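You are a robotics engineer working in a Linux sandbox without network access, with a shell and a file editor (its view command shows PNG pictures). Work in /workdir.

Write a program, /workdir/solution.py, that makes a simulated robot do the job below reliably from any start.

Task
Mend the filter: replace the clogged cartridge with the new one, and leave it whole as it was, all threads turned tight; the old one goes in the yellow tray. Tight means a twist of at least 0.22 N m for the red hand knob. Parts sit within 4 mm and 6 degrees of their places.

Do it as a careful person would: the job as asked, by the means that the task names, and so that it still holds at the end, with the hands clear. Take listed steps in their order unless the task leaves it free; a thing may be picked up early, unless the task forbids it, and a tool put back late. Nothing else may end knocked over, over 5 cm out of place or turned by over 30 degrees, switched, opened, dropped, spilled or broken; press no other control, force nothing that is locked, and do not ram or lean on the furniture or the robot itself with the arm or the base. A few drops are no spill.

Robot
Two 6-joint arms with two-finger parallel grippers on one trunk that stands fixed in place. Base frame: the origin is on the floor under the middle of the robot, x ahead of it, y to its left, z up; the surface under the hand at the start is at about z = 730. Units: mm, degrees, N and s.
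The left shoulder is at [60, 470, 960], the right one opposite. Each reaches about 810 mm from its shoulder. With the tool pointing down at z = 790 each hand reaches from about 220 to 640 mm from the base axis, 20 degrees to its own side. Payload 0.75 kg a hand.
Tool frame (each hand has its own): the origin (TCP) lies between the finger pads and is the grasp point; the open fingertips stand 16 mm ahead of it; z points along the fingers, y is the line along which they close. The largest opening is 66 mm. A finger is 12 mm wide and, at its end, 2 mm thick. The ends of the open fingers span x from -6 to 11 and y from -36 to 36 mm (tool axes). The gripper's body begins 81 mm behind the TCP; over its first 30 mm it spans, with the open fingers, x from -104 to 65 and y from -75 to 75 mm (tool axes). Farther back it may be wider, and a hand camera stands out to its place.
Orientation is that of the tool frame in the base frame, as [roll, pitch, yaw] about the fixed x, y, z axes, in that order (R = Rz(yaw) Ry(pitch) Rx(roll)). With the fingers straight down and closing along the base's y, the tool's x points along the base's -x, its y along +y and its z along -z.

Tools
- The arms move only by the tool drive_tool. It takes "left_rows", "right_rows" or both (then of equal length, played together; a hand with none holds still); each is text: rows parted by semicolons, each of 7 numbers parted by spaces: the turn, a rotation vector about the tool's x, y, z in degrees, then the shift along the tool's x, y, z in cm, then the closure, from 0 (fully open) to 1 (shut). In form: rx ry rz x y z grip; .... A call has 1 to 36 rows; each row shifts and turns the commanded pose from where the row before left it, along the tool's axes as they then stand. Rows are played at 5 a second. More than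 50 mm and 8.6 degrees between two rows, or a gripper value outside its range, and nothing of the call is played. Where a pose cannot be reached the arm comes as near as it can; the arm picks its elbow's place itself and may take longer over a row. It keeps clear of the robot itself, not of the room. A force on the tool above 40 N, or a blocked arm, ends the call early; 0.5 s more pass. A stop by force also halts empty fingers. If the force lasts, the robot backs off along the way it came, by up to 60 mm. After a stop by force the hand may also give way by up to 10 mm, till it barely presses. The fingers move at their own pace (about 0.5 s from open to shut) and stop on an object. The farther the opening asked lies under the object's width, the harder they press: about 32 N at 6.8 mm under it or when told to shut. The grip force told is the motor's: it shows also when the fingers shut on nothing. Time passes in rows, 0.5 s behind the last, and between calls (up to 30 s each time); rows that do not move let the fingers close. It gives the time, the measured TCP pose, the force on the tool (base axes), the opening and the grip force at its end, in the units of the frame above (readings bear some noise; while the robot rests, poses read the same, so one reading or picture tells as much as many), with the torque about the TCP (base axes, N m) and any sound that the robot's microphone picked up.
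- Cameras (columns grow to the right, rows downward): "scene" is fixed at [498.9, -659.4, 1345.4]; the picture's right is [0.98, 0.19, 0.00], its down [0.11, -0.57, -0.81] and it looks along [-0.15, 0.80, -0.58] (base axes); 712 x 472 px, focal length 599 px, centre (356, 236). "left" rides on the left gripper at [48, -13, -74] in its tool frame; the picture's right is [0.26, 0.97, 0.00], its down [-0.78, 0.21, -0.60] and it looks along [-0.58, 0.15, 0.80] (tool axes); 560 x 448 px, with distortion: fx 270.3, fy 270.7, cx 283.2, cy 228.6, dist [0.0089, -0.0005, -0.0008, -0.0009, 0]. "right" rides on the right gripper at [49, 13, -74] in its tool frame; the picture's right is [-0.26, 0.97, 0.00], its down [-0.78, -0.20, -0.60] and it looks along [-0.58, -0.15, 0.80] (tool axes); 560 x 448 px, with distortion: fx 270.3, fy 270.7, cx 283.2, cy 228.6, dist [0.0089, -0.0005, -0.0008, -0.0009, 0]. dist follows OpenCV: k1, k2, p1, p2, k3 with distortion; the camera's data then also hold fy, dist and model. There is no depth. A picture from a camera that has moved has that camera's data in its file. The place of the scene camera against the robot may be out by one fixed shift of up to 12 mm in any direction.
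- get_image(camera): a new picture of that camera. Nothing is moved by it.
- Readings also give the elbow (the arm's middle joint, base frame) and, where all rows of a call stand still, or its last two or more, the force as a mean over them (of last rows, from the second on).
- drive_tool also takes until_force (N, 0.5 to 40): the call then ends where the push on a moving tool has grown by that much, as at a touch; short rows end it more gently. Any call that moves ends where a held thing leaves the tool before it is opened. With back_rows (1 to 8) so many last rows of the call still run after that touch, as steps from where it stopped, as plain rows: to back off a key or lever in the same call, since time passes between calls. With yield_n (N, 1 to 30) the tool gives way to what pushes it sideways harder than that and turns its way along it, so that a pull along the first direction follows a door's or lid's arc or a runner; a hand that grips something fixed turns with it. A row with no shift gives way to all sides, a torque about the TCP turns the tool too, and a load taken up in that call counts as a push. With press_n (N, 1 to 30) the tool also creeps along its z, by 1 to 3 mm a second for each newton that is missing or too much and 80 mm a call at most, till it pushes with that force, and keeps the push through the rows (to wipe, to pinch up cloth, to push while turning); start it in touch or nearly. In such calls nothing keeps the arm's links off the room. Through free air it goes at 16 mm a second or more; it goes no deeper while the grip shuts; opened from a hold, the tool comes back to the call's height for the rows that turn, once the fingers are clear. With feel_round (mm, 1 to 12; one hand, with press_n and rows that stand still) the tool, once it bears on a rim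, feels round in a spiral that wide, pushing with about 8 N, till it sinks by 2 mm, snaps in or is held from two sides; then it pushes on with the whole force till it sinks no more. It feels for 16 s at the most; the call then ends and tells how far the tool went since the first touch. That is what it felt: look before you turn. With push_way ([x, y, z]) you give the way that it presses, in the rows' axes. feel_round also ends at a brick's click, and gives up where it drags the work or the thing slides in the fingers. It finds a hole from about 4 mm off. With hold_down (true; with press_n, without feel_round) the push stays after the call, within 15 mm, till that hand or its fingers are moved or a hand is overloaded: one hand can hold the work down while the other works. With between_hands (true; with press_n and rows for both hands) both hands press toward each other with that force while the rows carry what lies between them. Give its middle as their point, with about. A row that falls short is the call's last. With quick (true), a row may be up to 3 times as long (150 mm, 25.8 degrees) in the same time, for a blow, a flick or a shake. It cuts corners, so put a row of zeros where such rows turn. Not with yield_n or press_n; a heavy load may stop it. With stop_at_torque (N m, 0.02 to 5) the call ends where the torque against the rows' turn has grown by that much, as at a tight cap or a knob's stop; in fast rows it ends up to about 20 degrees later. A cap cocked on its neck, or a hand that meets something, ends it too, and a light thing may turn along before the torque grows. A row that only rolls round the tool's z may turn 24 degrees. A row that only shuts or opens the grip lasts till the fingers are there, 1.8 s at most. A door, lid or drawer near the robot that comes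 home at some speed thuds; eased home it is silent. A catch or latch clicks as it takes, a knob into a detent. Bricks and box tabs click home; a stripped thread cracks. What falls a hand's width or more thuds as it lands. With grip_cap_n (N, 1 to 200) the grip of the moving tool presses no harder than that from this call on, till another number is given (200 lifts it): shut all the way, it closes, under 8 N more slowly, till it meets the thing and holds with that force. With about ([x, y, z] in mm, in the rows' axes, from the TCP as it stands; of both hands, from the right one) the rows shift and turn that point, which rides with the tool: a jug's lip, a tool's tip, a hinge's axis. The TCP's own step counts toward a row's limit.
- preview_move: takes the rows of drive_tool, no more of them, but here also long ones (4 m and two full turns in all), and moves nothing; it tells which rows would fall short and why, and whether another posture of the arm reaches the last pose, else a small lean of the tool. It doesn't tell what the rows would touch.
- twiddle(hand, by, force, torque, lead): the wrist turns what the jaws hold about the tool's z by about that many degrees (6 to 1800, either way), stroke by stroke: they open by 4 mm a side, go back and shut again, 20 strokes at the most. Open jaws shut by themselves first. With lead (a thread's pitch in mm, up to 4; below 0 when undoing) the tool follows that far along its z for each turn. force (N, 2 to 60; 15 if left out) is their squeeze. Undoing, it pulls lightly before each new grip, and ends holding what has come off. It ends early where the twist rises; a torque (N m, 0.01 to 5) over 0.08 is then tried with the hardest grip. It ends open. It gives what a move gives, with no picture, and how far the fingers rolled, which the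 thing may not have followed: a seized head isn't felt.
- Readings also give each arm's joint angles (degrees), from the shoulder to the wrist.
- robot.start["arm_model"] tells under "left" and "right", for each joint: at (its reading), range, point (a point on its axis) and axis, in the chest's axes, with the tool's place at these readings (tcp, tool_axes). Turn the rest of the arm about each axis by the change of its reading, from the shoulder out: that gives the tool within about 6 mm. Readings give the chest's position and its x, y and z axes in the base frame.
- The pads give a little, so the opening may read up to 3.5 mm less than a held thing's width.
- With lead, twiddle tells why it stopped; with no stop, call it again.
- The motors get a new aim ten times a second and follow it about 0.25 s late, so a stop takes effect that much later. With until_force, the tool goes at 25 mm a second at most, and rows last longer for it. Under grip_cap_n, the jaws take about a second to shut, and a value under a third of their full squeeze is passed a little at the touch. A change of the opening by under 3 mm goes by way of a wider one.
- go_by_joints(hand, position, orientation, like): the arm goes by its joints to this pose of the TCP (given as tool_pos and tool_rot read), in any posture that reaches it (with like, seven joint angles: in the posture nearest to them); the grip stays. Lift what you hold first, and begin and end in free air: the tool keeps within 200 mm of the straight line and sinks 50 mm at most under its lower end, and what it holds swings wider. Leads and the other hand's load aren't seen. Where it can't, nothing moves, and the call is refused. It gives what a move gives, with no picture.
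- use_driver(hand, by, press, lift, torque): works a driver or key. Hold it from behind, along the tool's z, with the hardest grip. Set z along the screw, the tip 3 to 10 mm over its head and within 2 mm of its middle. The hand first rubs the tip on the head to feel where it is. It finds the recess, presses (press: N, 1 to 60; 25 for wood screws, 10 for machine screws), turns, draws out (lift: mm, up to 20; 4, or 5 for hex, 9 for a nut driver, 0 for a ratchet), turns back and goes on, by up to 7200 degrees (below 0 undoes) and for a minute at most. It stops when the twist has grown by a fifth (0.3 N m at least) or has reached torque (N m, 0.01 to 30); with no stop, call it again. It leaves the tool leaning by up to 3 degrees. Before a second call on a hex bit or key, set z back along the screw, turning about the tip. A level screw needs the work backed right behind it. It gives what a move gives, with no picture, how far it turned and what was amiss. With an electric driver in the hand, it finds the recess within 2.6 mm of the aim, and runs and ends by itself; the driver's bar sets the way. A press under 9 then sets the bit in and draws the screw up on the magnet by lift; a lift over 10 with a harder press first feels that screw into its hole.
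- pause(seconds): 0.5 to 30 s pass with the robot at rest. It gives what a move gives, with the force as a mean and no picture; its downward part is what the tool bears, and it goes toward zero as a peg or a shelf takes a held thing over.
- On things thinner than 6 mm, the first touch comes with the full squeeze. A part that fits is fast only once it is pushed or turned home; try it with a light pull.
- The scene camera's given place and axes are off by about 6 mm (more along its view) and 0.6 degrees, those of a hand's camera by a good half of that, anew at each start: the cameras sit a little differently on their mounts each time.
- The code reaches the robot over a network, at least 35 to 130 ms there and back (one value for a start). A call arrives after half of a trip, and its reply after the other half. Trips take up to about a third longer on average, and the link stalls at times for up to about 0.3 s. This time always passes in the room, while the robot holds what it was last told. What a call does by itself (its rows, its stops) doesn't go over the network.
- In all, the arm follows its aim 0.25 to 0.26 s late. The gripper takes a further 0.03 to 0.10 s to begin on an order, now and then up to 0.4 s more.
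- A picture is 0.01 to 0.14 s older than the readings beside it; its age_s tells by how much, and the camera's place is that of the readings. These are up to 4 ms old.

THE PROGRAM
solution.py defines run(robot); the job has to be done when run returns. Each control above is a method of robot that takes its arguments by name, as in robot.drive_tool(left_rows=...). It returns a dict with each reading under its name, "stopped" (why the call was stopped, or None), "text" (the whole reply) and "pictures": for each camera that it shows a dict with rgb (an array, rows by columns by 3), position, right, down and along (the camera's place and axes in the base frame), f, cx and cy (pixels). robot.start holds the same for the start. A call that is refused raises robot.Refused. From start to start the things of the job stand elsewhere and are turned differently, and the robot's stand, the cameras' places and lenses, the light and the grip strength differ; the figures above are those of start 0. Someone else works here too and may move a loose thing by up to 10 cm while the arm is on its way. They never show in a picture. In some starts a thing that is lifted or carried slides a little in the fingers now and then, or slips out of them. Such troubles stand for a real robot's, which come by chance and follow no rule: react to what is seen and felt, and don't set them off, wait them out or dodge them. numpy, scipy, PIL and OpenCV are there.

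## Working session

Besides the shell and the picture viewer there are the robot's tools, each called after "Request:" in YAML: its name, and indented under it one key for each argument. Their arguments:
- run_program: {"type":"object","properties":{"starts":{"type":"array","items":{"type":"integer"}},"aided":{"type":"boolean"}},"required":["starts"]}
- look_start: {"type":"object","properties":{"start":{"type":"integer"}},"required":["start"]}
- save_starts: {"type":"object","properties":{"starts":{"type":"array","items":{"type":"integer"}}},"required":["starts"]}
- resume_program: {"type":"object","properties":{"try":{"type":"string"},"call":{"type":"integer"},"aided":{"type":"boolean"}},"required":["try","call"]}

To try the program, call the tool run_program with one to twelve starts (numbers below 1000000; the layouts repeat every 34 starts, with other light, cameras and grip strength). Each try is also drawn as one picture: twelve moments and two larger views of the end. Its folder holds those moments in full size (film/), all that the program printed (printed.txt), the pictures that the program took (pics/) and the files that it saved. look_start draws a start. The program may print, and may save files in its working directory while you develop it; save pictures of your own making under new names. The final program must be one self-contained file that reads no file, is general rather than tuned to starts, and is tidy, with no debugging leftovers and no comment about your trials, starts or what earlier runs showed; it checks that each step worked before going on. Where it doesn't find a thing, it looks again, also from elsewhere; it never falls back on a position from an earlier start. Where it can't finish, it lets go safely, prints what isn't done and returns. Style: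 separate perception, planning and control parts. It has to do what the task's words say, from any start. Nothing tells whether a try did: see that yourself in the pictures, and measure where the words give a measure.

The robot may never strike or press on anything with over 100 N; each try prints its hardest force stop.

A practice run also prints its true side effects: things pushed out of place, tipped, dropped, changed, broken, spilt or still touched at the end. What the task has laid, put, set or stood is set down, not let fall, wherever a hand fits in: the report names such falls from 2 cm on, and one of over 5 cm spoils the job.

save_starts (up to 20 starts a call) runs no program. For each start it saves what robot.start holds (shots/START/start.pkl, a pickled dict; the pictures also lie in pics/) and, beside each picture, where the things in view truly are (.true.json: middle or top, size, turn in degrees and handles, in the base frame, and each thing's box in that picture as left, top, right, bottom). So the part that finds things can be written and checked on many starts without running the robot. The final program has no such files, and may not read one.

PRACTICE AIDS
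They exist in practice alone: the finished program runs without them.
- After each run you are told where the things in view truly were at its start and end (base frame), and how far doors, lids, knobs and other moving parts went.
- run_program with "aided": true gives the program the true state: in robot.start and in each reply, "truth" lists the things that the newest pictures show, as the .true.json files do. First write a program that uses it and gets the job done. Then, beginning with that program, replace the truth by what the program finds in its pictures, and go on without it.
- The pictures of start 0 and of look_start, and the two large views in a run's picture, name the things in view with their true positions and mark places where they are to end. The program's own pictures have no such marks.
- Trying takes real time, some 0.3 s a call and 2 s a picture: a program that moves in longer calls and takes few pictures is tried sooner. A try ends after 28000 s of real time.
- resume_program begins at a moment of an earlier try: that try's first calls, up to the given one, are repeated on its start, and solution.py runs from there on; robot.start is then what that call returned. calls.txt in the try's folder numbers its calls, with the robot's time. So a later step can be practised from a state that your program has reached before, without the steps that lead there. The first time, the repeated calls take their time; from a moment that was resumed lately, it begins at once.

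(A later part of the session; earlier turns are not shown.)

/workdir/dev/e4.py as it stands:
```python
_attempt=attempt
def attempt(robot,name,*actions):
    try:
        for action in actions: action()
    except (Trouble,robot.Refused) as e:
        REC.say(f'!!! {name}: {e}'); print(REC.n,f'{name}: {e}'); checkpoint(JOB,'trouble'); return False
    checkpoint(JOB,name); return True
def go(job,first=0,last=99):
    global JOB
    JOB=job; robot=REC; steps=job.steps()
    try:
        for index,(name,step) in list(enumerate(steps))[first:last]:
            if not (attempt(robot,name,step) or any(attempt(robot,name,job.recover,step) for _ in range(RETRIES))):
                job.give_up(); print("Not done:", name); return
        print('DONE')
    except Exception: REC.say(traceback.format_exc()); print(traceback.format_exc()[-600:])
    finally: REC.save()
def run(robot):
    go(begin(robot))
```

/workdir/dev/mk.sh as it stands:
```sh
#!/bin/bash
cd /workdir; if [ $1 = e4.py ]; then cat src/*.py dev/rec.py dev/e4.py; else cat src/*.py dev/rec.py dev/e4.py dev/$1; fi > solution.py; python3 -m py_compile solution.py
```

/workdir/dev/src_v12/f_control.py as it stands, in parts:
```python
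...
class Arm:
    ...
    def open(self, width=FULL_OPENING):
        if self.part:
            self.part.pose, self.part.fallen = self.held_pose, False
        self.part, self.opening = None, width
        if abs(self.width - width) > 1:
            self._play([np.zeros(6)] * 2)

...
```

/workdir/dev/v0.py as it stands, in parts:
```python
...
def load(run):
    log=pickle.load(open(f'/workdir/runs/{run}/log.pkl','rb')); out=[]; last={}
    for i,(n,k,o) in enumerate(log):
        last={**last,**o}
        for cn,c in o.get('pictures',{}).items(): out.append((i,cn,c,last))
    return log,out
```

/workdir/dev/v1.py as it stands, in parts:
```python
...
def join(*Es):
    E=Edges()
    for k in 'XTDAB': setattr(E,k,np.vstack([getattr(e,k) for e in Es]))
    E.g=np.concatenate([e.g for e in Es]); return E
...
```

View /workdir/runs/043_start488/film.png

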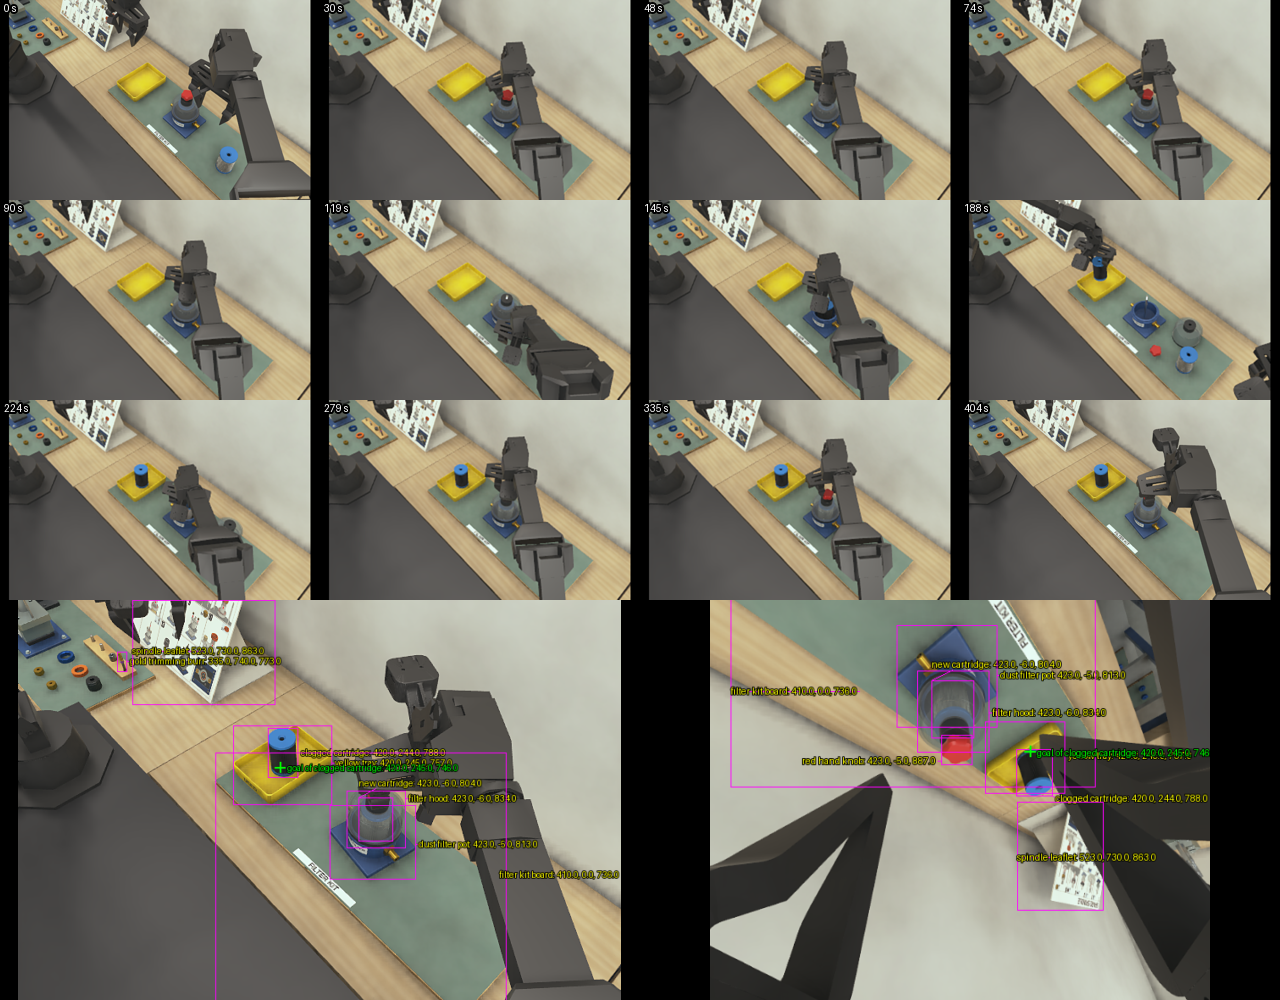

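```bash
cd /workdir && dev/mk.sh e4.py && cat dev/tq.sh dev/v.py && ls runs/043_start488/pics | tr '\n' ' '
```

```text
#!/bin/bash
awk -v a=$2 -v b=$3 '$1>=a && $1<=b' /workdir/runs/$1/trace.txt | grep -v "checkpoint\|== hover\|== fetch\|tray\|== regrip" | sed 's/dq\[[^]]*\] err\[[^]]*\]//; s/  */ /g; s/ t[0-9.]* r/ r/; s/ Tz[-0-9.]*//; s/q\[ *[-0-9.]* *\([-0-9.]*\) *\([-0-9.]*\) [^]]*\]/q\1,\2/' | cut -c1-${4:-125}
import sys; __name__='x'
exec(open('/workdir/dev/vl.py').read())
C={}; ims=[]
for a in sys.argv[3:]:
    r,n,*pl=a.split(':'); C[r]=C.get(r) or looks(r); l=C[r][int(n)]; ims.append(overlay(l,float(sys.argv[2]),bool(pl)))
show(ims,int(sys.argv[1]))
000_left.json 000_left.png 000_right.json 000_right.png 000_scene.json 000_scene.png 004_right.json 004_right.png 007_right.json 007_right.png 009_right.json 009_right.png 015_right.json 015_right.png 026_right.json 026_right.png 032_right.json 032_right.png 039_right.json 039_right.png 045_right.json 045_right.png 053_right.json 053_right.png 064_right.json 064_right.png 073_right.json 073_right.png 079_right.json 079_right.png 081_right.json 081_right.png 083_right.json 083_right.png 089_right.json 089_right.png 094_right.json 094_right.png 097_right.json 097_right.png 099_right.json 099_right.png 104_right.json 104_right.png 109_right.json 109_right.png 113_left.json 113_left.png 117_left.json 117_left.png 122_left.json 122_left.png 127_left.json 127_left.png 131_right.json 131_right.png 133_right.json 133_right.png 139_right.json 139_right.png 141_right.json 141_right.png 150_right.json 150_right.png 152_right.json 152_right.png 154_right.json 154_right.png 159_right.json 159_right.png 161_right.json 161_right.png 173_right.json 173_right.png 176_right.json 176_right.png 178_right.json 178_right.png 182_right.json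 182_right.png 184_right.json 184_right.png 199_right.json 199_right.png 212_right.json 212_right.png 225_right.json 225_right.png 233_right.json 233_right.png 246_right.json 246_right.png 266_right.json 266_right.png 268_right.json 268_right.png 
```

Request:
run_program:
  starts: [488,499]

```text
start 488: the program ran to its end; ended at 535 s after 271 calls; force stops 0; side effects: none; picture: runs/044_start488/film.png
truly, at the start (base frame, mm): new cartridge middle [386.0, -215.0, 784.0], turned 148.0 degrees; filter hood middle [420.0, 0.0, 834.0], turned -90.0 degrees; red hand knob middle [420.0, 0.0, 885.0], turned -90.0 degrees; clogged cartridge middle [420.0, 0.0, 804.0], turned -90.0 degrees; yellow tray top [420.0, 245.0, 746.0], turned -90.0 degrees; dust filter pot middle [420.0, 0.0, 813.0], turned -90.0 degrees; yellow tray middle [420.0, 245.0, 757.0], turned -90.0 degrees; filter kit board middle [410.0, 0.0, 736.0], turned -90.0 degrees
truly, at the end (base frame, mm): new cartridge middle [418.0, 4.0, 804.0], turned -171.0 degrees; filter hood middle [419.0, 4.0, 834.0], turned -116.0 degrees; red hand knob middle [419.0, 4.0, 885.0], turned 74.0 degrees; clogged cartridge middle [419.0, 244.0, 788.0], turned -147.0 degrees; yellow tray top [420.0, 245.0, 746.0], turned -90.0 degrees; dust filter pot middle [419.0, 4.0, 813.0], turned -93.0 degrees; yellow tray middle [420.0, 245.0, 757.0], turned -90.0 degrees; filter kit board middle [410.0, 0.0, 736.0], turned -90.0 degrees; gold trimming burr middle [335.0, 740.0, 773.0], turned -90.0 degrees; spindle leaflet middle [523.0, 730.0, 863.0], turned -90.0 degrees
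63 take off the knob: the knob slipped out of the fingers
DONE

start 499: the program ran to its end; ended at 448 s after 233 calls; force stops 0; side effects: none; picture: runs/044_start499/film.png
truly, at the start (base frame, mm): new cartridge middle [534.0, -232.0, 784.0], turned 77.0 degrees; filter hood middle [470.0, 50.0, 834.0], turned -90.0 degrees; red hand knob middle [470.0, 50.0, 885.0], turned -90.0 degrees; clogged cartridge middle [470.0, 50.0, 804.0], turned -90.0 degrees; yellow tray top [470.0, 295.0, 746.0], turned -90.0 degrees; dust filter pot middle [470.0, 50.0, 813.0], turned -90.0 degrees; filter kit board middle [460.0, 50.0, 736.0], turned -90.0 degrees; yellow tray middle [470.0, 295.0, 757.0], turned -90.0 degrees
truly, at the end (base frame, mm): new cartridge middle [474.0, 49.0, 804.0], turned 74.0 degrees; filter hood middle [474.0, 49.0, 834.0], turned -90.0 degrees; red hand knob middle [474.0, 50.0, 885.0], turned -129.0 degrees; clogged cartridge middle [471.0, 293.0, 788.0], turned -58.0 degrees; yellow tray top [470.0, 295.0, 746.0], turned -90.0 degrees; dust filter pot middle [474.0, 50.0, 813.0], turned -92.0 degrees; filter kit board middle [460.0, 50.0, 736.0], turned -90.0 degrees; pad carton middle [165.0, -580.0, 738.0], turned -86.0 degrees; yellow tray middle [470.0, 295.0, 757.0], turned -90.0 degrees; blue mailer left inner wall middle [165.0, -686.0, 731.0], turned to 0.0 degrees (shut 90.0, open 0.0)
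truly, parts that move: blue mailer left inner wall turns from 90 (shut) to 0 (open) degrees: 0 at the start, 0 to 0 on the way, 0 at the end
DONE
```

```bash
cd /workdir && python3 dev/st.py 044 041 && python3 - <<'E'
import cv2, numpy as np, json
ims=[]
for n in (184,199,212,225,233,246,266):
    im=cv2.imread(f'runs/043_start488/pics/{n:03d}_right.png'); j=json.load(open(f'runs/043_start488/pics/{n:03d}_right.json'))
    print(n,{k:(np.round(v,3).tolist() if isinstance(v,list) else v) for k,v in j.items() if k in('position','along','right')})
    im=im[100:448,100:480].copy(); cv2.putText(im,str(n),(3,14),0,.5,(255,0,255)); ims.append(im)
ims.append(ims[0]*0)
cv2.imwrite('/tmp/m.png',np.vstack([np.hstack(ims[:4]),np.hstack(ims[4:])]))
E
```

```text
044_start488 n270 el35 min31 unloc1 pot 0,1/0 0,0/0 0,0/0 -2,2/-3 | k6.1 12>13 k5.1 14>13 k3.9 17>15 k2.9 12>11 k1.9 10>9 k0.7 10>9S T(16 10 17 28 18 21 23 26 27 30 32) end-1.3
044_start499 n232 el36 min29 unloc0 pot 1,-1/3 1,-2/2 1,-1/2 0,0/-2 | k6.9 13>13 k5.9 14>14 k4.5 13>14 k3.6 11>10 k2.4 11>11 k1.3 9>9 k0.2 8>7S T(14 17 21 30 30 34 30 32 34 42) end-0.6
041_start352 n226 el36 min30 unloc0 pot 0,1/0 0,1/0 0,0/0 -1,0/0 | k6.7 16>15 k5.7 10>11 k4.7 15>14 k3.3 11>10 k2.2 8>8 k1.1 7>7S T(22 20 23 31 36) end-0.5
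041_start357 n242 el36 min32 unloc2 pot -1,-1/1 -1,0/1 -1,-1/0 0,-1/0 | k6.2 8>10 k5.4 10>10 k4.0 13>12 k3.1 12>10 k2.2 11>10 k0.7 7>8S T(17 24 29 24 11 19 11 17 28 30 32) end-0.6
041_start363 n232 el35 min29 unloc1 pot 0,0/0 0,1/0 0,1/0 0,1/0 | k6.2 12>12 k5.0 12>12 k3.9 13>14 k2.6 8>10 k1.6 10>12 k0.4 9>8S T(18 26 24 30 36 37) end0.1
041_start416 n250 el34 min30 unloc2 pot 0,0/0 0,0/0 -1,0/0 0,0/0 | k6.0 16>14 k5.1 10>12 k3.9 14>12 k3.1 11>11 k1.6 7>9 k0.4 11>10S T(17 17 23 22 30 30) end0.6
041_start417 n220 el35 min32 unloc4 pot 0,0/0 0,1/0 0,0/0 0,1/0 | k6.7 13>13 k5.7 16>14 k4.5 12>13 k3.5 13>11 k2.2 11>10 k1.1 10>8S T(16 32 33 33) end-0.8
041_start424 n226 el34 min31 unloc0 pot 0,0/0 0,0/0 -1,0/0 0,0/0 | k6.1 13>13 k5.0 13>12 k4.2 12>12 k2.4 12>11 k1.5 13>9 k0.5 6>4S T() k-0.1 8>8S T(20 17 28 25 31 33) end-0.1
041_start434 n210 el36 min32 unloc1 pot 0,0/0 -2,1/0 -1,0/0 -1,1/0 | k6.4 17>13 k5.2 12>12 k4.3 14>13 k3.0 9>9 k1.9 11>9 k0.7 10>8S T(20 24 27 35 28 40) end-1.0
041_start438 n229 el35 min29 unloc0 pot 0,-1/0 0,0/0 0,0/0 0,0/0 | k6.1 15>14 k4.9 14>14 k3.7 10>10 k2.6 9>8 k1.5 9>9 k0.4 9>8S T(23 22 24 29 30 20 9 14 15 22 25 23 30 33) end0.4
184 {'position': [455.7, 25.1, 988.9], 'right': [0.412, -0.911, -0.034], 'along': [-0.476, -0.184, -0.86]}
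199 {'position': [459.4, 19.0, 971.3], 'right': [0.319, -0.947, -0.033], 'along': [-0.511, -0.143, -0.848]}
212 {'position': [456.4, 24.5, 988.8], 'right': [0.415, -0.909, -0.027], 'along': [-0.466, -0.187, -0.865]}
225 {'position': [458.6, 21.8, 987.7], 'right': [0.353, -0.935, -0.032], 'along': [-0.482, -0.153, -0.863]}
233 {'position': [457.2, 22.4, 971.5], 'right': [0.32, -0.947, -0.027], 'along': [-0.5, -0.145, -0.854]}
246 {'position': [453.9, 27.1, 971.2], 'right': [0.414, -0.91, -0.024], 'along': [-0.47, -0.192, -0.862]}
266 {'position': [448.0, 26.9, 1015.0], 'right': [0.385, -0.922, -0.048], 'along': [-0.453, -0.143, -0.88]}
```

View /tmp/m.png

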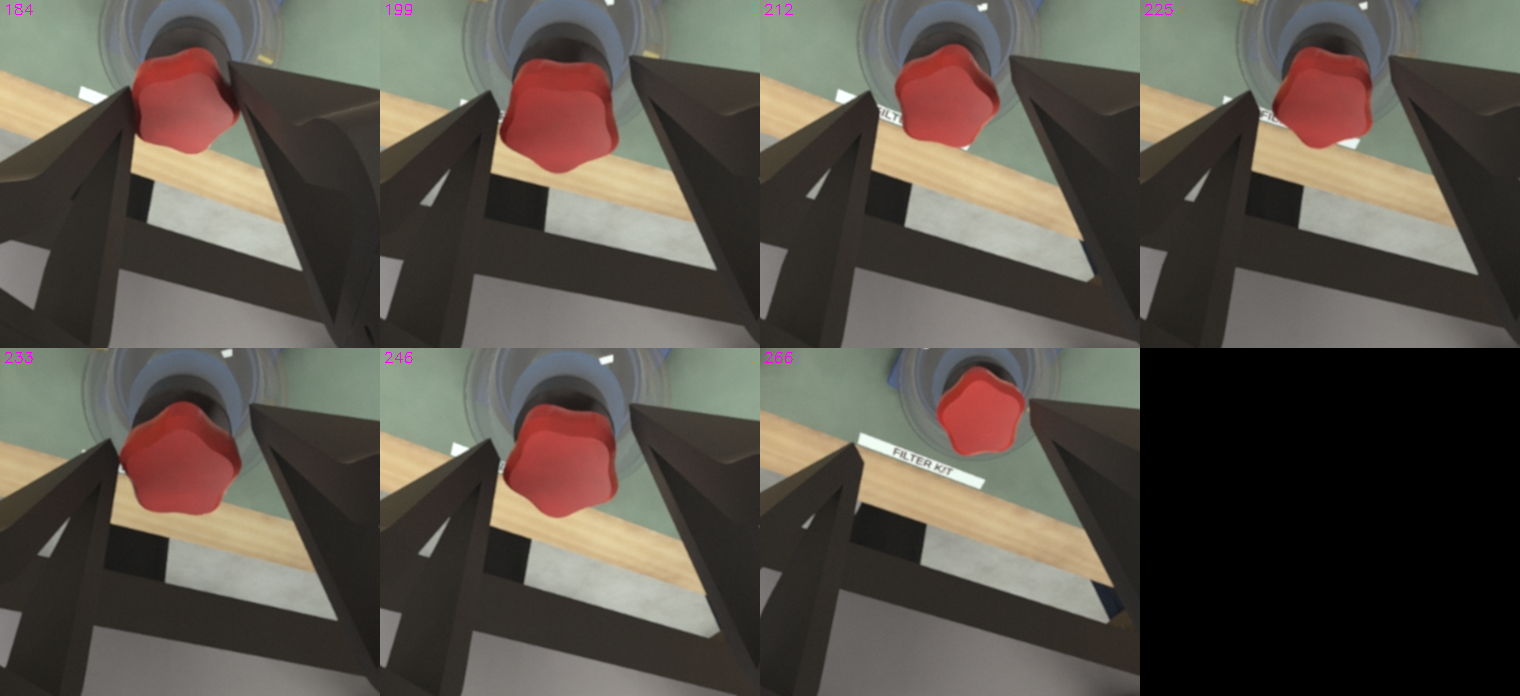

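```bash
cd /workdir && cat > dev/hunt.py <<'E'
import glob,re,sys,numpy as np
for pat in sys.argv[1:]:
  for f in sorted(glob.glob(f'/workdir/runs/{pat}*/trace.txt')):
    r=f.split('/')[-2]; seq=[]; on=False; counts=[]; widths=[]
    for line in open(f):
        if '== regrip' in line: on=True; seq=[]; continue
        m=re.match(r'(\d+) ([lr]) t[\d.]+ r(\d+) p\[(.*?)\] q\[(.*?)\] F\[(.*?)\] Tz(\S+) w(\S+)',line)
        if on and m:
            if float(m[8])<45 and len(seq)>=2: counts.append(len(seq)-2); widths.append(m[8]); on=False
            else: seq.append(m[1])
    print(r,''.join(map(str,counts)),*widths)
E
python3 dev/hunt.py 044 041 038 032
```

```text
044_start488 1022320132210 36.7 36.7 36.7 37.1 37.1 36.7 37.1 36.7 37.1 36.3 36.7 37.1 37.1
044_start499 10110115113211 37.2 37.0 37.0 37.0 37.0 37.0 37.0 37.0 37.0 37.0 37.0 37.0 36.5 37.0
041_start352 2332121301112 36.8 36.8 36.8 36.8 36.8 36.8 36.8 36.8 36.8 36.8 36.8 36.8 36.8
041_start357 2002430616434 36.9 36.9 36.9 36.9 37.0 36.9 36.9 36.7 36.9 36.9 36.9 36.9 36.9
041_start363 0003114222211 37.2 37.0 37.0 36.9 36.9 36.9 37.0 36.9 36.9 36.9 36.8 36.9 36.9
041_start416 0061401121111 37.0 37.0 37.0 36.8 36.8 36.8 37.0 37.0 36.8 37.0 36.8 36.8 37.0
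041_start417 3101000111101 37.0 37.0 37.0 37.0 37.0 37.0 37.0 37.0 37.0 36.8 37.0 37.0 37.0
041_start424 00020222102115 36.9 36.9 36.9 36.9 36.9 36.9 36.9 36.9 36.9 36.9 36.9 36.9 36.9 36.9
041_start434 2001002611121 36.6 37.0 37.0 37.0 36.6 37.0 37.0 37.0 37.0 37.0 36.6 37.0 37.0
041_start438 5001202311121 37.1 36.7 37.1 36.7 36.7 36.7 36.7 36.7 37.1 36.7 36.7 36.7 37.1
038_start310 0200400300012 36.7 36.7 36.7 36.7 37.0 37.0 37.0 36.7 36.7 36.7 36.7 36.7 37.0
038_start341 3001001200001 36.8 36.8 36.8 36.8 36.8 36.8 36.8 36.8 36.8 36.8 36.8 36.8 36.8
038_start342 1002001310001 36.9 36.9 36.9 36.9 36.9 36.9 36.9 36.9 36.9 36.9 36.9 36.9 36.9
038_start344 0000010100101 36.8 36.8 36.8 36.8 36.8 36.8 36.8 36.8 36.8 36.8 36.8 36.8 36.8
038_start347 2000000110101 36.8 37.0 36.8 36.8 36.8 36.8 36.8 36.8 37.0 36.8 36.8 36.8 36.8
038_start348 1002100666666 37.1 36.7 36.7 36.7 36.7 37.1 36.7 36.7 36.3 36.7 36.3 36.7 36.3
038_start351 0300001101010 37.0 37.0 36.8 36.8 36.8 36.8 36.9 36.8 36.8 36.8 36.8 36.8 36.8
038_start352 44221166511162262 36.8 36.8 36.8 36.8 36.8 36.8 36.8 35.2 36.8 36.8 36.8 36.8 36.8 36.8 36.8 36.8 36.8
038_start356 22030216666666 37.0 36.8 36.8 36.8 36.8 36.8 36.8 36.1 36.8 36.8 36.8 36.6 36.8 36.8
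038_start357 5111051621164056 36.9 36.5 36.9 37.0 36.9 36.9 36.9 36.9 37.0 36.9 36.9 35.7 37.0 36.9 36.9 36.9
038_start363 2 37.2
038_start367 0003101112021 36.8 36.8 36.8 36.8 36.8 36.8 36.8 36.8 36.8 36.8 36.8 37.1 36.8
```

```bash
cd /workdir && for r in runs/042_* runs/043_*; do python3 - $r <<'E'
import sys
L=[l.split() for l in open(sys.argv[1]+'/calls.txt') if l[0].isdigit()]
t=[float(l[1]) for l in L]; out=[]
for i,l in enumerate(L):
    if l[3]=='get_image' and i>2 and 3.0<t[i-1]-t[i-2]<4.2 and 0.9<t[i-2]-t[i-3]<1.6:
        k=i+1
        while k<len(L) and L[k][3]!='get_image' and 1.05<t[k]-t[k-1]<2.0: k+=1
        out.append(str(k-i-2) if k-i-2>=0 else '-')
print(sys.argv[1][5:],int(sys.argv[1][-3:])%34,' '.join(out))
E
done
```

```text
042_start442 0 0 1 1 0 0 0 0 2 0 2 3 1
042_start443 1 0 0 0 0 0 3 1 1 1 0 2 4
042_start444 2 0 0 2 1 1 1 3 0 1
042_start446 4 0 1 0 0 3 2 - 1 1 7
042_start449 7 0 1 0 0 1 0 0 0 1 2
042_start450 8 0 2 2 4 2 2 2
042_start451 9 2 5 0 5 2 0 1 4 2 1 1 1 1
042_start452 10 0 0 0 0 1 2 - 2 0 1 1 2 1
042_start455 13 0 1 0 0 0 1 0 0 0 2 0 1 2
042_start463 21 0 2 0 0 0 0 - 2 0 1 1 2 1
042_start469 27 0 0 0 2 0 0 - 0 4 1 0 1 2 2
042_start474 32 1 0 0 0 0 0 2 1 0 1 1 2
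043_start481 5 0 0 0 0 0 0 0 2 0 0 0 1 2
043_start484 8 1 0 0 1 6 6 0
043_start486 10 0 0 0 0 0 2 1 2 1 0 2 2
043_start488 12 3 0 0 1 1 1 6 6 1 6 6
043_start489 13 0 0 0 3 0 1 - 1 0 1 1 2 2
043_start491 15 4 0 0 0 1 0 - 2 0 0 0 2 1
043_start492 16 0 6 1 0 3 1 2 2 6 1 9 1
043_start494 18 0 0 0 0 0 0 3 1 1 1 1 4 2
043_start499 23 4 0 0 0 1 3 1
043_start504 28 0 0 0 0 0 2 0 1 0 1 0 1 2
043_start508 32 0 1 0 0 0 1 1 1 0 0 2 1
043_start509 33 0 0 0 1 0
```

```bash
cd /workdir && grep -n "== run_down" runs/041_start357/trace.txt runs/038_start348/trace.txt runs/044_start499/trace.txt; f(){ awk -v a=$2 -v b=$3 '$1>=a && $1<=b' runs/$1/trace.txt | grep -v checkpoint | sed 's/dq\[[^]]*\] err\[[^]]*\]//; s/  */ /g' | cut -c1-175; }; f 041_start357 150 205
```

```text
runs/041_start357/trace.txt:277:166 == run_down right
runs/038_start348/trace.txt:287:171 == run_down left
runs/044_start499/trace.txt:276:161 == run_down left
150 r t302.6 r9 p[ -90.3 -220.5 761.7] q[ 45.2 26.4 116.9 -4. 34.5 155.3] F[-0.8 -1.5 -1. ] Tz0.01 w65.9 tilt[0.2 0. ] stops so far: 1, the hardest at 45 N
151 look r 1 b30/35 pl0/0 pot[-0.8 -0.2] y0.7 
151 follow knob True [ -91.3 -220. 753.7] tilt0 
152 r t304.3 r3 p[ -90.1 -220. 762.4] q[ 45.2 26.4 116.9 -4.1 34.5 155.2] F[-0.7 -1.5 -0.7] Tz0.05 w36.9 tilt[0.2 0. ] stops so far: 1, the hardest at 45 N
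152 == lift_off right
153 r t306.6 r8 p[ -89.2 -218.1 795.8] q[ 45.4 21.4 116.4 -4. 39.4 155.1] F[ 1. 1. -1.5] Tz-0.00 w36.9 held[ -90.2 -218.3 775. ][-0.4 -0.3] stops so far: 1, the hardest at 45 
153 == start_thread right
153 == bring_over_stud right
154 r t311.5 r21 p[ -2.1 1.6 915.8] q[ 54.6 53.5 32. -3.5 87.8 165.3] F[-2.2 -3.8 -1.5] Tz-0.02 w36.9 held[ -2.1 2.2 895. ][-2.6 -3.7] stops so far: 1, the hardest at 45 N
155 look r 1 b82/90 pl25/25 pot[-0.7 -0.5] y0.6 hold[-0.7 -0.2 0. ] lean-0.2,-0.1 mid[ -1.9 1.5 907.6] 
155 find_pot True [ -0.7 -0.5 742. ] y0.6 
155 == thread_on right 
156 r t313.2 r4 p[ -3.9 -0.2 905.4] q[ 54.6 54. 33. -3.3 87.4 165.2] F[-5.8 -8.4 -2.4] Tz0.02 w36.9 held[ -3.8 0.5 885. ][-2.3 -2.9] stops so far: 1, the hardest at 45 N
157 look r 1 b77/86 pl17/17 pot[-0.6 -0.6] y0.5 hold[-0.7 -0.2 0. ] lean-0.4,-0.2 mid[ -3.9 -0. 897.3] 
157 stud [ -0.8 -0.9 742. ] play [-0.4 -0.6 -0. ]
158 r t315.0 r4 p[ -0.7 -1.4 906.3] q[ 54.3 54. 32.9 -3.2 87.3 165.6] F[2.1 3.6 0.4] Tz0.01 w36.9 held[ -0.4 -0.5 886.1][-2.6 -3.2] stops so far: 1, the hardest at 45 N
159 r t316.4 r4 p[ -1.3 -1.8 905.5] q[ 54.3 54.1 32.7 -3.2 87.6 165.6] F[6.9 8.8 1.2] Tz0.05 w36.9 held[ -1.1 -1. 885.3][-2.3 -3. ] stops so far: 1, the hardest at 45 N
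160 r t317.9 r4 p[ 0.4 -0.1 910.3] q[ 54.3 54. 32.1 -3.2 87.6 165.6] F[3.3 3. 0.1] Tz-0.01 w36.9 held[ 0.8 1. 890. ][-2.8 -3.7] stops so far: 1, the hardest at 45 N
161 r t319.4 r4 p[ -1.8 -2.8 910.4] q[ 54.3 53.7 32.6 -3.2 88.2 165.6] F[-5.9 -7.8 -3.2] Tz0.02 w36.9 held[ -1.7 -1.9 890.2][-2.3 -3. ] stops so far: 1, the hardest at 45 N
162 r t320.9 r4 p[ -0.2 -1.2 907.9] q[ 54.2 54. 32.5 -3.2 87.6 165.6] F[ 6.4 10.8 1.7] Tz0.02 w36.9 held[ 0.1 -0.2 887.7][-2.6 -3.4] stops so far: 1, the hardest at 45 N
163 r t322.6 r5 p[ -0.7 -0.8 901. ] q[ 54.3 54.7 32.4 -3.1 87.4 165.7] F[ -7.6 -10.6 2.1] Tz0.01 w36.9 held[ -0.5 0. 880.7][-2.2 -3. ] stops so far: 1, the hardest at 45 N
164 r t326.4 r16 p[ -1.1 -1. 892.8] q[ 54.3 55.4 32.6 -3. 87.2 -164.5] F[3.5 6.7 6.8] Tz-0.03 w36.1 held[ -0.9 -0.5 872.5][-1.7 -2.7] {'grip': 14} stops so far: 1, the hardest
164 == comes_free right
165 r t328.2 r6 p[ -1.7 -2.3 893.5] q[ 54.2 55.1 33. -3. 87.3 -164.9] F[ -0.9 -1. -16.8] Tz0.03 w35.1 held[ -1.6 -2. 873.2][-1.5 -2.6] stops so far: 1, the hardest at 45 N
166 r t329.1 r1 p[ -1.1 -1.5 892.7] q[ 54.2 54.5 34.4 -2.8 85.8 -164.9] F[11.4 15. 5.2] Tz0.02 w35.1 held[ -0.9 -0.9 872.5][-1.8 -3.2] stops so far: 1, the hardest at 45 N
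166 == run_down right
166 == regrip right 150.0
167 r t330.1 r2 p[ -1.6 -3.1 895.8] q[ 54.1 54.3 34.3 -2.8 86.5 -164.9] F[-6.6 -8.1 -1.9] Tz0.01 w52.2 tilt[1.3 2.7] stops so far: 1, the hardest at 45 N
168 r t334.2 r16 p[ -0.8 -2.7 897.1] q[ 54.1 54.5 33.7 -2.8 86.8 159. ] F[-6.5 -8.7 -2.5] Tz0.03 w52.2 tilt[1.3 2.8] stops so far: 1, the hardest at 45 N
169 look r 1 b64/64 pl29/29 pot[-0.4 -1.2] y0.2 
169 follow knob True [ -1. -1.2 891.2] tilt0 
170 r t335.9 r4 p[ 0.5 -2.7 902.1] q[ 54.2 53.2 35.2 -3.5 85.5 166.7] F[-5.8 -8.3 -2.8] Tz-0.05 w52.2 tilt[2.5 3.2] stops so far: 1, the hardest at 45 N
171 r t337.4 r4 p[ -0.8 -0.7 907. ] q[ 54.3 53.4 33.9 -3.2 86.5 166.5] F[ -7.9 -10.1 -3.1] Tz0.01 w52.2 tilt[2.4 3.5] stops so far: 1, the hardest at 45 N
172 r t339.0 r4 p[ 0.7 0.1 906.7] q[ 54.3 54. 32.7 -3.5 87. 166.5] F[-5. -6.4 -0.4] Tz0.03 w52.2 tilt[2.6 3.4] stops so far: 1, the hardest at 45 N
173 r t340.5 r4 p[ 0.4 -0.7 895.3] q[ 54.3 54. 35. -3.4 85.1 166.1] F[4.3 5.9 0.9] Tz-0.03 w52.2 tilt[2.4 3.2] stops so far: 1, the hardest at 45 N
174 r t342.0 r4 p[ -0.7 -1.5 895.9] q[ 54.3 54.2 34.5 -3.4 85.9 166.5] F[5.5 7.5 1.3] Tz0.01 w52.2 tilt[2.1 2.8] stops so far: 1, the hardest at 45 N
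175 r t343.4 r4 p[ -1.8 -2.9 893.5] q[ 54.3 53.6 35.9 -3.3 85.1 166.4] F[ 7.1 10. 1.5] Tz0.05 w52.2 tilt[1.9 2.7] stops so far: 1, the hardest at 45 N
176 r t344.9 r3 p[ -2.3 -2.5 893.5] q[ 54.4 53.6 35.9 -3.3 85.1 166.5] F[ 5.1 6.8 -0.3] Tz-0.00 w36.7 tilt[1.9 2.7] stops so far: 1, the hardest at 45 N
177 r t349.9 r16 p[ -1.7 -2.3 895.5] q[ 54.4 54.2 34.5 -3.4 86.2 -164.6] F[6.4 9.5 5.9] Tz0.02 w37.0 held[ -0.8 -0.7 881.2][-0.8 0.5] {'grip': 14, 'stop_at_torque': 0.1} stops
178 r t351.3 r1 p[ -1.9 -2.3 895.7] q[ 54.3 54.1 34.5 -3.3 86.2 -164.5] F[-3.3 -2.8 -0.8] Tz-0.07 w36.9 held[ -1. -0.7 881.3][-0.7 0.5] stops so far: 1, the hardest at 45 N
178 == regrip right 150.0
179 r t352.6 r2 p[ -1.8 -2.5 899. ] q[ 54.3 54.1 33.9 -3.3 86.8 -164.5] F[-6.3 -9.7 -3. ] Tz-0.01 w51.9 tilt[1.8 2.5] stops so far: 1, the hardest at 45 N
180 r t356.4 r16 p[ -1.4 -2.3 894.3] q[ 54.4 54.3 34.5 -3.5 86.1 158.5] F[6.4 8.4 2.1] Tz0.05 w51.9 tilt[1.9 2.4] stops so far: 1, the hardest at 45 N
181 look r 1 b61/61 pl23/23 pot[-0.3 -1.2] y0.3 
181 follow knob True [ -1.1 -1.1 890.4] tilt0 
182 r t358.2 r4 p[ -0.6 -1.1 896. ] q[ 54.4 54.2 34.4 -3.6 85.8 157.8] F[2.1 1.7 0.4] Tz-0.01 w51.9 tilt[2.3 2.8] stops so far: 1, the hardest at 45 N
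183 r t359.7 r3 p[ -0.6 -1.1 895.4] q[ 54.4 54.2 34.5 -3.6 85.7 157.7] F[5. 7.2 1.2] Tz-0.04 w36.9 tilt[2.3 2.8] stops so far: 1, the hardest at 45 N
184 r t363.9 r16 p[ -1.8 -1.5 895.1] q[ 54.4 53.9 35.1 -3.6 85.5 -164.7] F[1.8 4. 0.1] Tz-0.04 w37.0 held[ -1.6 -2.1 878.1][-1. 0.5] {'grip': 14, 'stop_at_torque': 0.1} stops 
185 r t365.3 r1 p[ -1.8 -1.5 895.1] q[ 54.5 53.9 35.1 -3.6 85.5 -164.8] F[3.5 3.8 0.1] Tz-0.02 w36.9 held[ -1.6 -2.1 878.1][-1. 0.5] stops so far: 1, the hardest at 45 N
185 == regrip right 150.0
186 r t366.5 r2 p[ -2.1 -1.3 895.2] q[ 54.4 54. 34.9 -3.4 85.7 -164.7] F[0.5 3.6 0. ] Tz-0.02 w51.9 tilt[2. 2.7] stops so far: 1, the hardest at 45 N
187 r t370.4 r16 p[ -1.8 -1.7 898.8] q[ 54.4 54. 34.3 -3.6 86.3 159. ] F[-7.5 -9. -2.6] Tz-0.01 w51.9 tilt[2.2 2.6] stops so far: 1, the hardest at 45 N
188 look r 1 b68/68 pl24/24 pot[-0.3 -1.2] y0.1 
188 follow knob True [ -1. -1.2 889. ] tilt0 
189 r t372.1 r4 p[ -2.2 -4.1 887.1] q[ 54.3 54. 36.5 -3.4 84.8 161.4] F[ 9.2 13.1 1. ] Tz-0.03 w51.9 tilt[1.6 2.2] stops so far: 1, the hardest at 45 N
190 r t373.5 r4 p[ -3.5 -1.6 900. ] q[ 54.5 53.2 35.6 -3.5 85.6 161.4] F[-4.4 -7. -3.2] Tz-0.01 w51.9 tilt[2.2 2.9] stops so far: 1, the hardest at 45 N
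191 r t375.0 r4 p[ -0.4 -0.3 903.3] q[ 54.4 53.4 34.5 -3.6 85.7 161.5] F[-6.7 -8.9 -2. ] Tz0.00 w51.9 tilt[2.7 3.4] stops so far: 1, the hardest at 45 N
192 r t376.5 r4 p[ 0.7 1. 904.5] q[ 54.4 54.4 32.4 -3.6 87. 161.5] F[2.8 3.2 0.8] Tz-0.00 w51.9 tilt[2.6 3.3] stops so far: 1, the hardest at 45 N
193 r t378.0 r4 p[ -1.7 -1.4 890.2] q[ 54.4 54.3 35.3 -3.5 85.2 161.7] F[-0.9 0.5 -1.8] Tz-0.02 w51.9 tilt[2. 2.5] stops so far: 1, the hardest at 45 N
194 r t379.4 r4 p[ -0.9 -0.6 898.5] q[ 54.3 54.3 33.7 -3.3 86.4 161.7] F[4. 4.1 0.6] Tz0.03 w51.9 tilt[2.1 2.9] stops so far: 1, the hardest at 45 N
195 r t380.9 r3 p[ -0.4 -1.1 898.3] q[ 54.3 54.2 34. -3.5 86.2 161.6] F[ 7.3 10.2 5.5] Tz0.03 w36.9 tilt[2.2 2.9] stops so far: 1, the hardest at 45 N
196 r t386.7 r16 p[ -1.3 -0.8 896.7] q[ 54.4 54.5 33.8 -3.5 86.4 -164.5] F[ 2. 1.7 -1.1] Tz-0.03 w37.2 held[ -1.1 -1.6 875.4][-0.8 0.6] {'grip': 14, 'stop_at_torque': 0.1} sto
197 r t388.1 r1 p[ -1.4 -0.8 896.7] q[ 54.4 54.4 33.8 -3.5 86.4 -164.5] F[1. 3.1 0.8] Tz-0.00 w36.9 held[ -1.2 -1.6 875.4][-0.8 0.6] stops so far: 1, the hardest at 45 N
197 == regrip right 150.0
198 r t389.3 r2 p[ -1.7 -0.6 896.8] q[ 54.4 54.3 34.1 -3.4 86.2 -164.5] F[ 0.9 -0.1 0. ] Tz0.02 w51.9 tilt[2. 2.8] stops so far: 1, the hardest at 45 N
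199 r t393.3 r16 p[ 0.3 0.5 903.8] q[ 54.4 54.3 32.7 -3.5 86.9 158.9] F[0.8 4. 1.6] Tz0.01 w51.9 tilt[2.5 3.2] stops so far: 1, the hardest at 45 N
200 look r 1 b72/72 pl32/32 pot[-0.3 -1.2] y0.1 
200 follow knob True [ -0.9 -1.3 888.1] tilt0 
201 r t394.9 r4 p[ -0.6 -1.9 899.9] q[ 54.3 53.1 35.8 -3.4 85. 160.9] F[-7.1 -9.7 -1.1] Tz-0.03 w51.9 tilt[2.5 3.3] stops so far: 1, the hardest at 45 N
202 r t396.4 r4 p[ -0.2 -1.2 892.2] q[ 54.3 54.8 34. -3.5 86. 161.2] F[5.9 6.9 1.6] Tz-0.02 w51.9 tilt[2. 2.6] stops so far: 1, the hardest at 45 N
203 r t397.8 r4 p[ -1.1 -1.5 891.5] q[ 54.4 54. 35.6 -3.4 85. 161.2] F[ 3.7 6.2 -0.6] Tz-0.02 w51.9 tilt[2.1 2.8] stops so far: 1, the hardest at 45 N
204 r t399.3 r4 p[ -1.8 -1.9 896.7] q[ 54.4 53. 36.5 -3.4 84.6 161.2] F[-0.7 -0.6 -0.6] Tz-0.00 w51.9 tilt[2.4 3.2] stops so far: 1, the hardest at 45 N
205 r t400.9 r3 p[ -1.7 -2. 896.8] q[ 54.3 53. 36.6 -3.3 84.5 161.2] F[-1.3 -0.4 -0.2] Tz-0.06 w36.9 tilt[2.3 3.3] stops so far: 1, the hardest at 45 N
```

```bash
cd /workdir && ls -d runs/03[3-9]* runs/040* | tr '\n' ' '; for r in runs/039* runs/040*; do echo "== $r"; head -c 3500 $r/printed.txt; tail -40 $r/solution.py | cut -c1-200; done; python3 dev/st.py 038 | cut -c1-200
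```

```text
runs/033_start310 runs/034_start310 runs/035_start310 runs/036_start310 runs/037_start310 runs/038_start310 runs/038_start341 runs/038_start342 runs/038_start344 runs/038_start347 runs/038_start348 runs/038_start351 runs/038_start352 runs/038_start356 runs/038_start357 runs/038_start363 runs/038_start367 runs/039_start363 runs/040_start363 == runs/039_start363
    return job
def begin(robot):
    global REC
    REC=Rec(robot); return Job(REC)
def do_steps(job,first=0,last=99):
    for name,step in job.steps()[first:last]:
        step(); checkpoint(job,name)
_attempt=attempt
def attempt(robot,name,*actions):
    try:
        for action in actions: action()
    except (Trouble,robot.Refused) as e:
        REC.say(f'!!! {name}: {e}'); print(REC.n,f'{name}: {e}'); checkpoint(JOB,'trouble'); return False
    checkpoint(JOB,name); return True
def go(job,first=0,last=99):
    global JOB
    JOB=job; robot=REC; steps=job.steps()
    try:
        for index,(name,step) in list(enumerate(steps))[first:last]:
            if not (attempt(robot,name,step) or any(attempt(robot,name,job.recover,step) for _ in range(RETRIES))):
                job.give_up(); print("Not done:", name); return
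        print('DONE')
    except Exception: REC.say(traceback.format_exc()); print(traceback.format_exc()[-600:])
    finally: REC.save()
def run(robot):
    go(begin(robot))

def run(robot):
    job=restore(robot,'/workdir/runs/038_start363/ck_3.pkl')
    try:
        arm=job.arms[0]; knob=job.scene.knob
        plan=plan_grasp(job.scene,arm,knob); job.use(arm)
        arm.travel(raised(plan.pose, hover_height(knob)))
        def snap():
            d=arm.robot.get_image(camera='left')['pictures']['left']
            REC.looks.append(dict(n=REC.n,side='left',data=d,tool=plain(arm.pose),read=plain(arm.read),mount=plain(arm.camera.mount),gain=arm.camera.gain,width=arm.width,part=None,hold=None,pot=plain(
        snap(); arm._take(arm.robot.pause(seconds=2)); snap()
        for dz in (-6,-6,-6,-6,6,6,6,6,4,-28,28):
            arm.move(arm.pose.shifted(dz*EZ)); snap()
    finally: REC.save()
== runs/040_start363
goal [45.  57.1 23.5 -1.2 99.7  9.5]
32 aim [50.6 33.3] [(52.1, 31.8), (52.1, 31.8), (52.1, 31.9)] [ 5.2 -5.6  1.5]
27 aim [53.1 28.3] [(55.0, 25.0), (55.1, 24.9), (55.1, 24.9)] [-1.   2.2 -0.3]
24 aim [54.4 26.6] [(57.2, 21.2), (57.2, 21.3), (57.2, 21.3)] [ 2.1 -2.8  1.8]
21 aim [55.5 24.9] [(58.7, 20.5), (58.7, 20.5), (58.7, 20.5)] [ 1.3 -2.   0.5]
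18 aim [56.7 21.9] [(59.7, 18.9), (59.7, 18.8), (59.7, 18.8)] [ 1.6 -0.9 -1.5]
15 aim [58.  18.6] [(60.9, 12.8), (61.0, 12.7), (60.9, 12.2)] [-1.2  1.9  0.6]
12 aim [59.9 16.9] [(63.8, 12.8), (63.6, 13.5), (63.6, 13.6)] [ 2.4 -2.6 -3. ]
24 aim [52.6 28.1] [(54.1, 26.1), (54.1, 26.1), (54.1, 26.0)] [-4.3  4.7 -2.1]
    for name,step in job.steps()[first:last]:
        step(); checkpoint(job,name)
_attempt=attempt
def attempt(robot,name,*actions):
    try:
        for action in actions: action()
    except (Trouble,robot.Refused) as e:
        REC.say(f'!!! {name}: {e}'); print(REC.n,f'{name}: {e}'); checkpoint(JOB,'trouble'); return False
    checkpoint(JOB,name); return True
def go(job,first=0,last=99):
    global JOB
    JOB=job; robot=REC; steps=job.steps()
    try:
        for index,(name,step) in list(enumerate(steps))[first:last]:
            if not (attempt(robot,name,step) or any(attempt(robot,name,job.recover,step) for _ in range(RETRIES))):
                job.give_up(); print("Not done:", name); return
        print('DONE')
    except Exception: REC.say(traceback.format_exc()); print(traceback.format_exc()[-600:])
    finally: REC.save()
def run(robot):
    go(begin(robot))

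def run(robot):
    job=restore(robot,'/workdir/runs/038_start363/ck_3.pkl')
    try:
        arm=job.arms[0]; knob=job.scene.knob
        plan=plan_grasp(job.scene,arm,knob); job.use(arm)
        goal=raised(plan.pose, hover_height(knob)); q0=arm.solve(goal)[0]; print('goal',q0)
        def snap(tag):
            d=arm.robot.get_image(camera='left')['pictures']['left']
            REC.looks.append(dict(tag=tag,n=REC.n,side='left',data=d,tool=plain(arm.pose),read=plain(arm.read),mount=plain(arm.camera.mount),gain=arm.camera.gain,width=arm.width,part=None,hold=None,po
        for k,el in enumerate((32,27,24,21,18,15,12,24)):
            d=el-q0[ELBOW]; q=q0+vec(0,-0.55*d-1,d,0,-0.45*d+1,0)
            if k==0: arm.travel(arm.pose_at(q))
            arm.follow(joint_path(arm,[arm.joints,q]))
            out=[]
            for _ in range(3):
                snap(el); snap(el); o=arm.robot.pause(seconds=0.5); arm._take(o); out.append((o['left_joint angles'][1],o['left_joint angles'][3]))
            print(el,'aim',arm.aim[1:3],out,arm.force)
    finally: REC.save()
038_start310 n244 el48 min43 unloc5 pot 0,0/0 -2,1/-2 0,0/0 0,0/0 | k5.9 14>12 k5.1 12>11 k3.8 12>11 k2.9 11>10 k1.9 8>7 k0.8 10>7S T(11 16 20 23 22 28 29 33) end-1.0
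038_start341 n257 el52 min46 unloc5 pot 0,0/0 0,0/0 0,0/0 0,0/0 0,0/0 | k6.6 13>12 k5.6 12>11 k4.2 12>11 k3.2 11>10 k1.9 9>8 k0.8 6>5S T(17 20 24 26 35 35) end-1.1
038_start342 n214 el48 min43 unloc1 pot 0,0/0 0,0/0 0,0/0 0,0/0 | k6.6 16>14 k5.4 13>12 k4.4 14>13 k3.2 14>12 k2.1 12>10 k0.8 11>9S T(21 23 25 29 33) end-0.1
038_start344 n232 el48 min43 unloc1 pot 0,0/0 -2,1/-1 0,0/0 0,0/0 | k5.8 14>13 k4.9 14>13 k3.6 13>12 k2.8 10>9 k1.7 10>8 k0.5 8>6S T(18 23 27 29 35) end-1.1
038_start347 n215 el50 min43 unloc3 pot 0,0/0 0,0/0 0,0/0 0,0/0 | k6.5 15>14 k5.4 15>14 k4.4 12>11 k3.2 11>9 k2.0 10>8 k0.9 8>7S T(20 28 23 30 31 38) end0.1
038_start348 n259 el35 min22 unloc1 pot 0,-1/0 0,0/0 -1,0/0 0,0/0 | k6.2 14>9 k5.0 10>7 k4.1 18>12 k2.7 8>4 k1.9 9>5 k0.6 10>4S T(9 11 19 29 36) end-0.9
038_start351 n228 el52 min46 unloc2 pot 0,0/0 0,1/0 0,0/0 0,0/0 | k6.2 13>12 k5.2 11>10 k4.2 14>12 k2.8 12>10 k2.0 10>8 k0.7 8>6S T(16 21 24 27 28 35) end-1.0
038_start352 n417 el35 min22 unloc6 pot 0,0/0 -2,1/-1 0,0/0 0,1/0 | k6.5 6>4S k5.7 12>10 k4.9 15>5 k3.6 10>8 k2.8 11>8 k1.7 11>4S T(7 4 8 5) k1.1 7>4S T(4 8 1 14 5 13 13 22 20 11 9 7 6 9 6 9 5 6 10 7 
038_start356 n273 el36 min24 unloc0 pot 0,-1/0 0,0/0 0,0/0 1,0/0 | k6.8 16>9 k5.7 16>15 k4.3 14>7 k3.4 14>10 k2.3 11>4S T(4 9 5 4) k1.7 6>4S T(5 5 2 5) k1.0 6>4S T(16 29 27 30 34) end0.0
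038_start357 n330 el35 min25 unloc2 pot -1,0/0 5,1/2 5,1/1 6,2/1 | k6.3 12>7 k5.6 15>15 k4.1 12>6 k3.2 11>4S k2.7 19>18S T(5 9 10 5) k2.5 10>5 k1.6 9>5S T(7 12 15 13 20 24 21 29 21 7 3 6 2 11 15 26 13
038_start363 n167 el0 min18 unloc6 pot 0,0/0 | end-885.0
038_start367 n213 el50 min45 unloc1 pot 0,-1/0 -1,0/0 0,1/0 1,0/0 | k6.6 16>13 k5.5 13>10 k4.4 12>11 k3.2 11>9 k2.1 12>8 k1.0 9>4S T(20 21 26 26 34 37) end-0.1
```

```bash
cd /workdir && cat > solution.py <<'E'
import numpy as np
def show(tag,o):
    print(tag,o['t'],o['right_tool_pos'],o['right_tool_rot'],'F',o['right_force'],'T',o['right_torque'],'w',o['right_width'],o['right_grip_force'],o['right_joint angles'],o.get('stopped'))
def truth(o):
    for t in o.get('truth') or []:
        if 'centre' in t and any(k in t['name'] for k in('knob','hood','pot')): print('   ',t['name'],t['centre'],t['yaw'],t['tilt'])
def run(robot):
    print(robot.start['text']); truth(robot.start)
    for c in ('right','scene'):
        o=robot.get_image(camera=c); truth(o)
    for k in range(6):
        show('pause',robot.pause(seconds=0.5))
E
```

```text
(no output)
```

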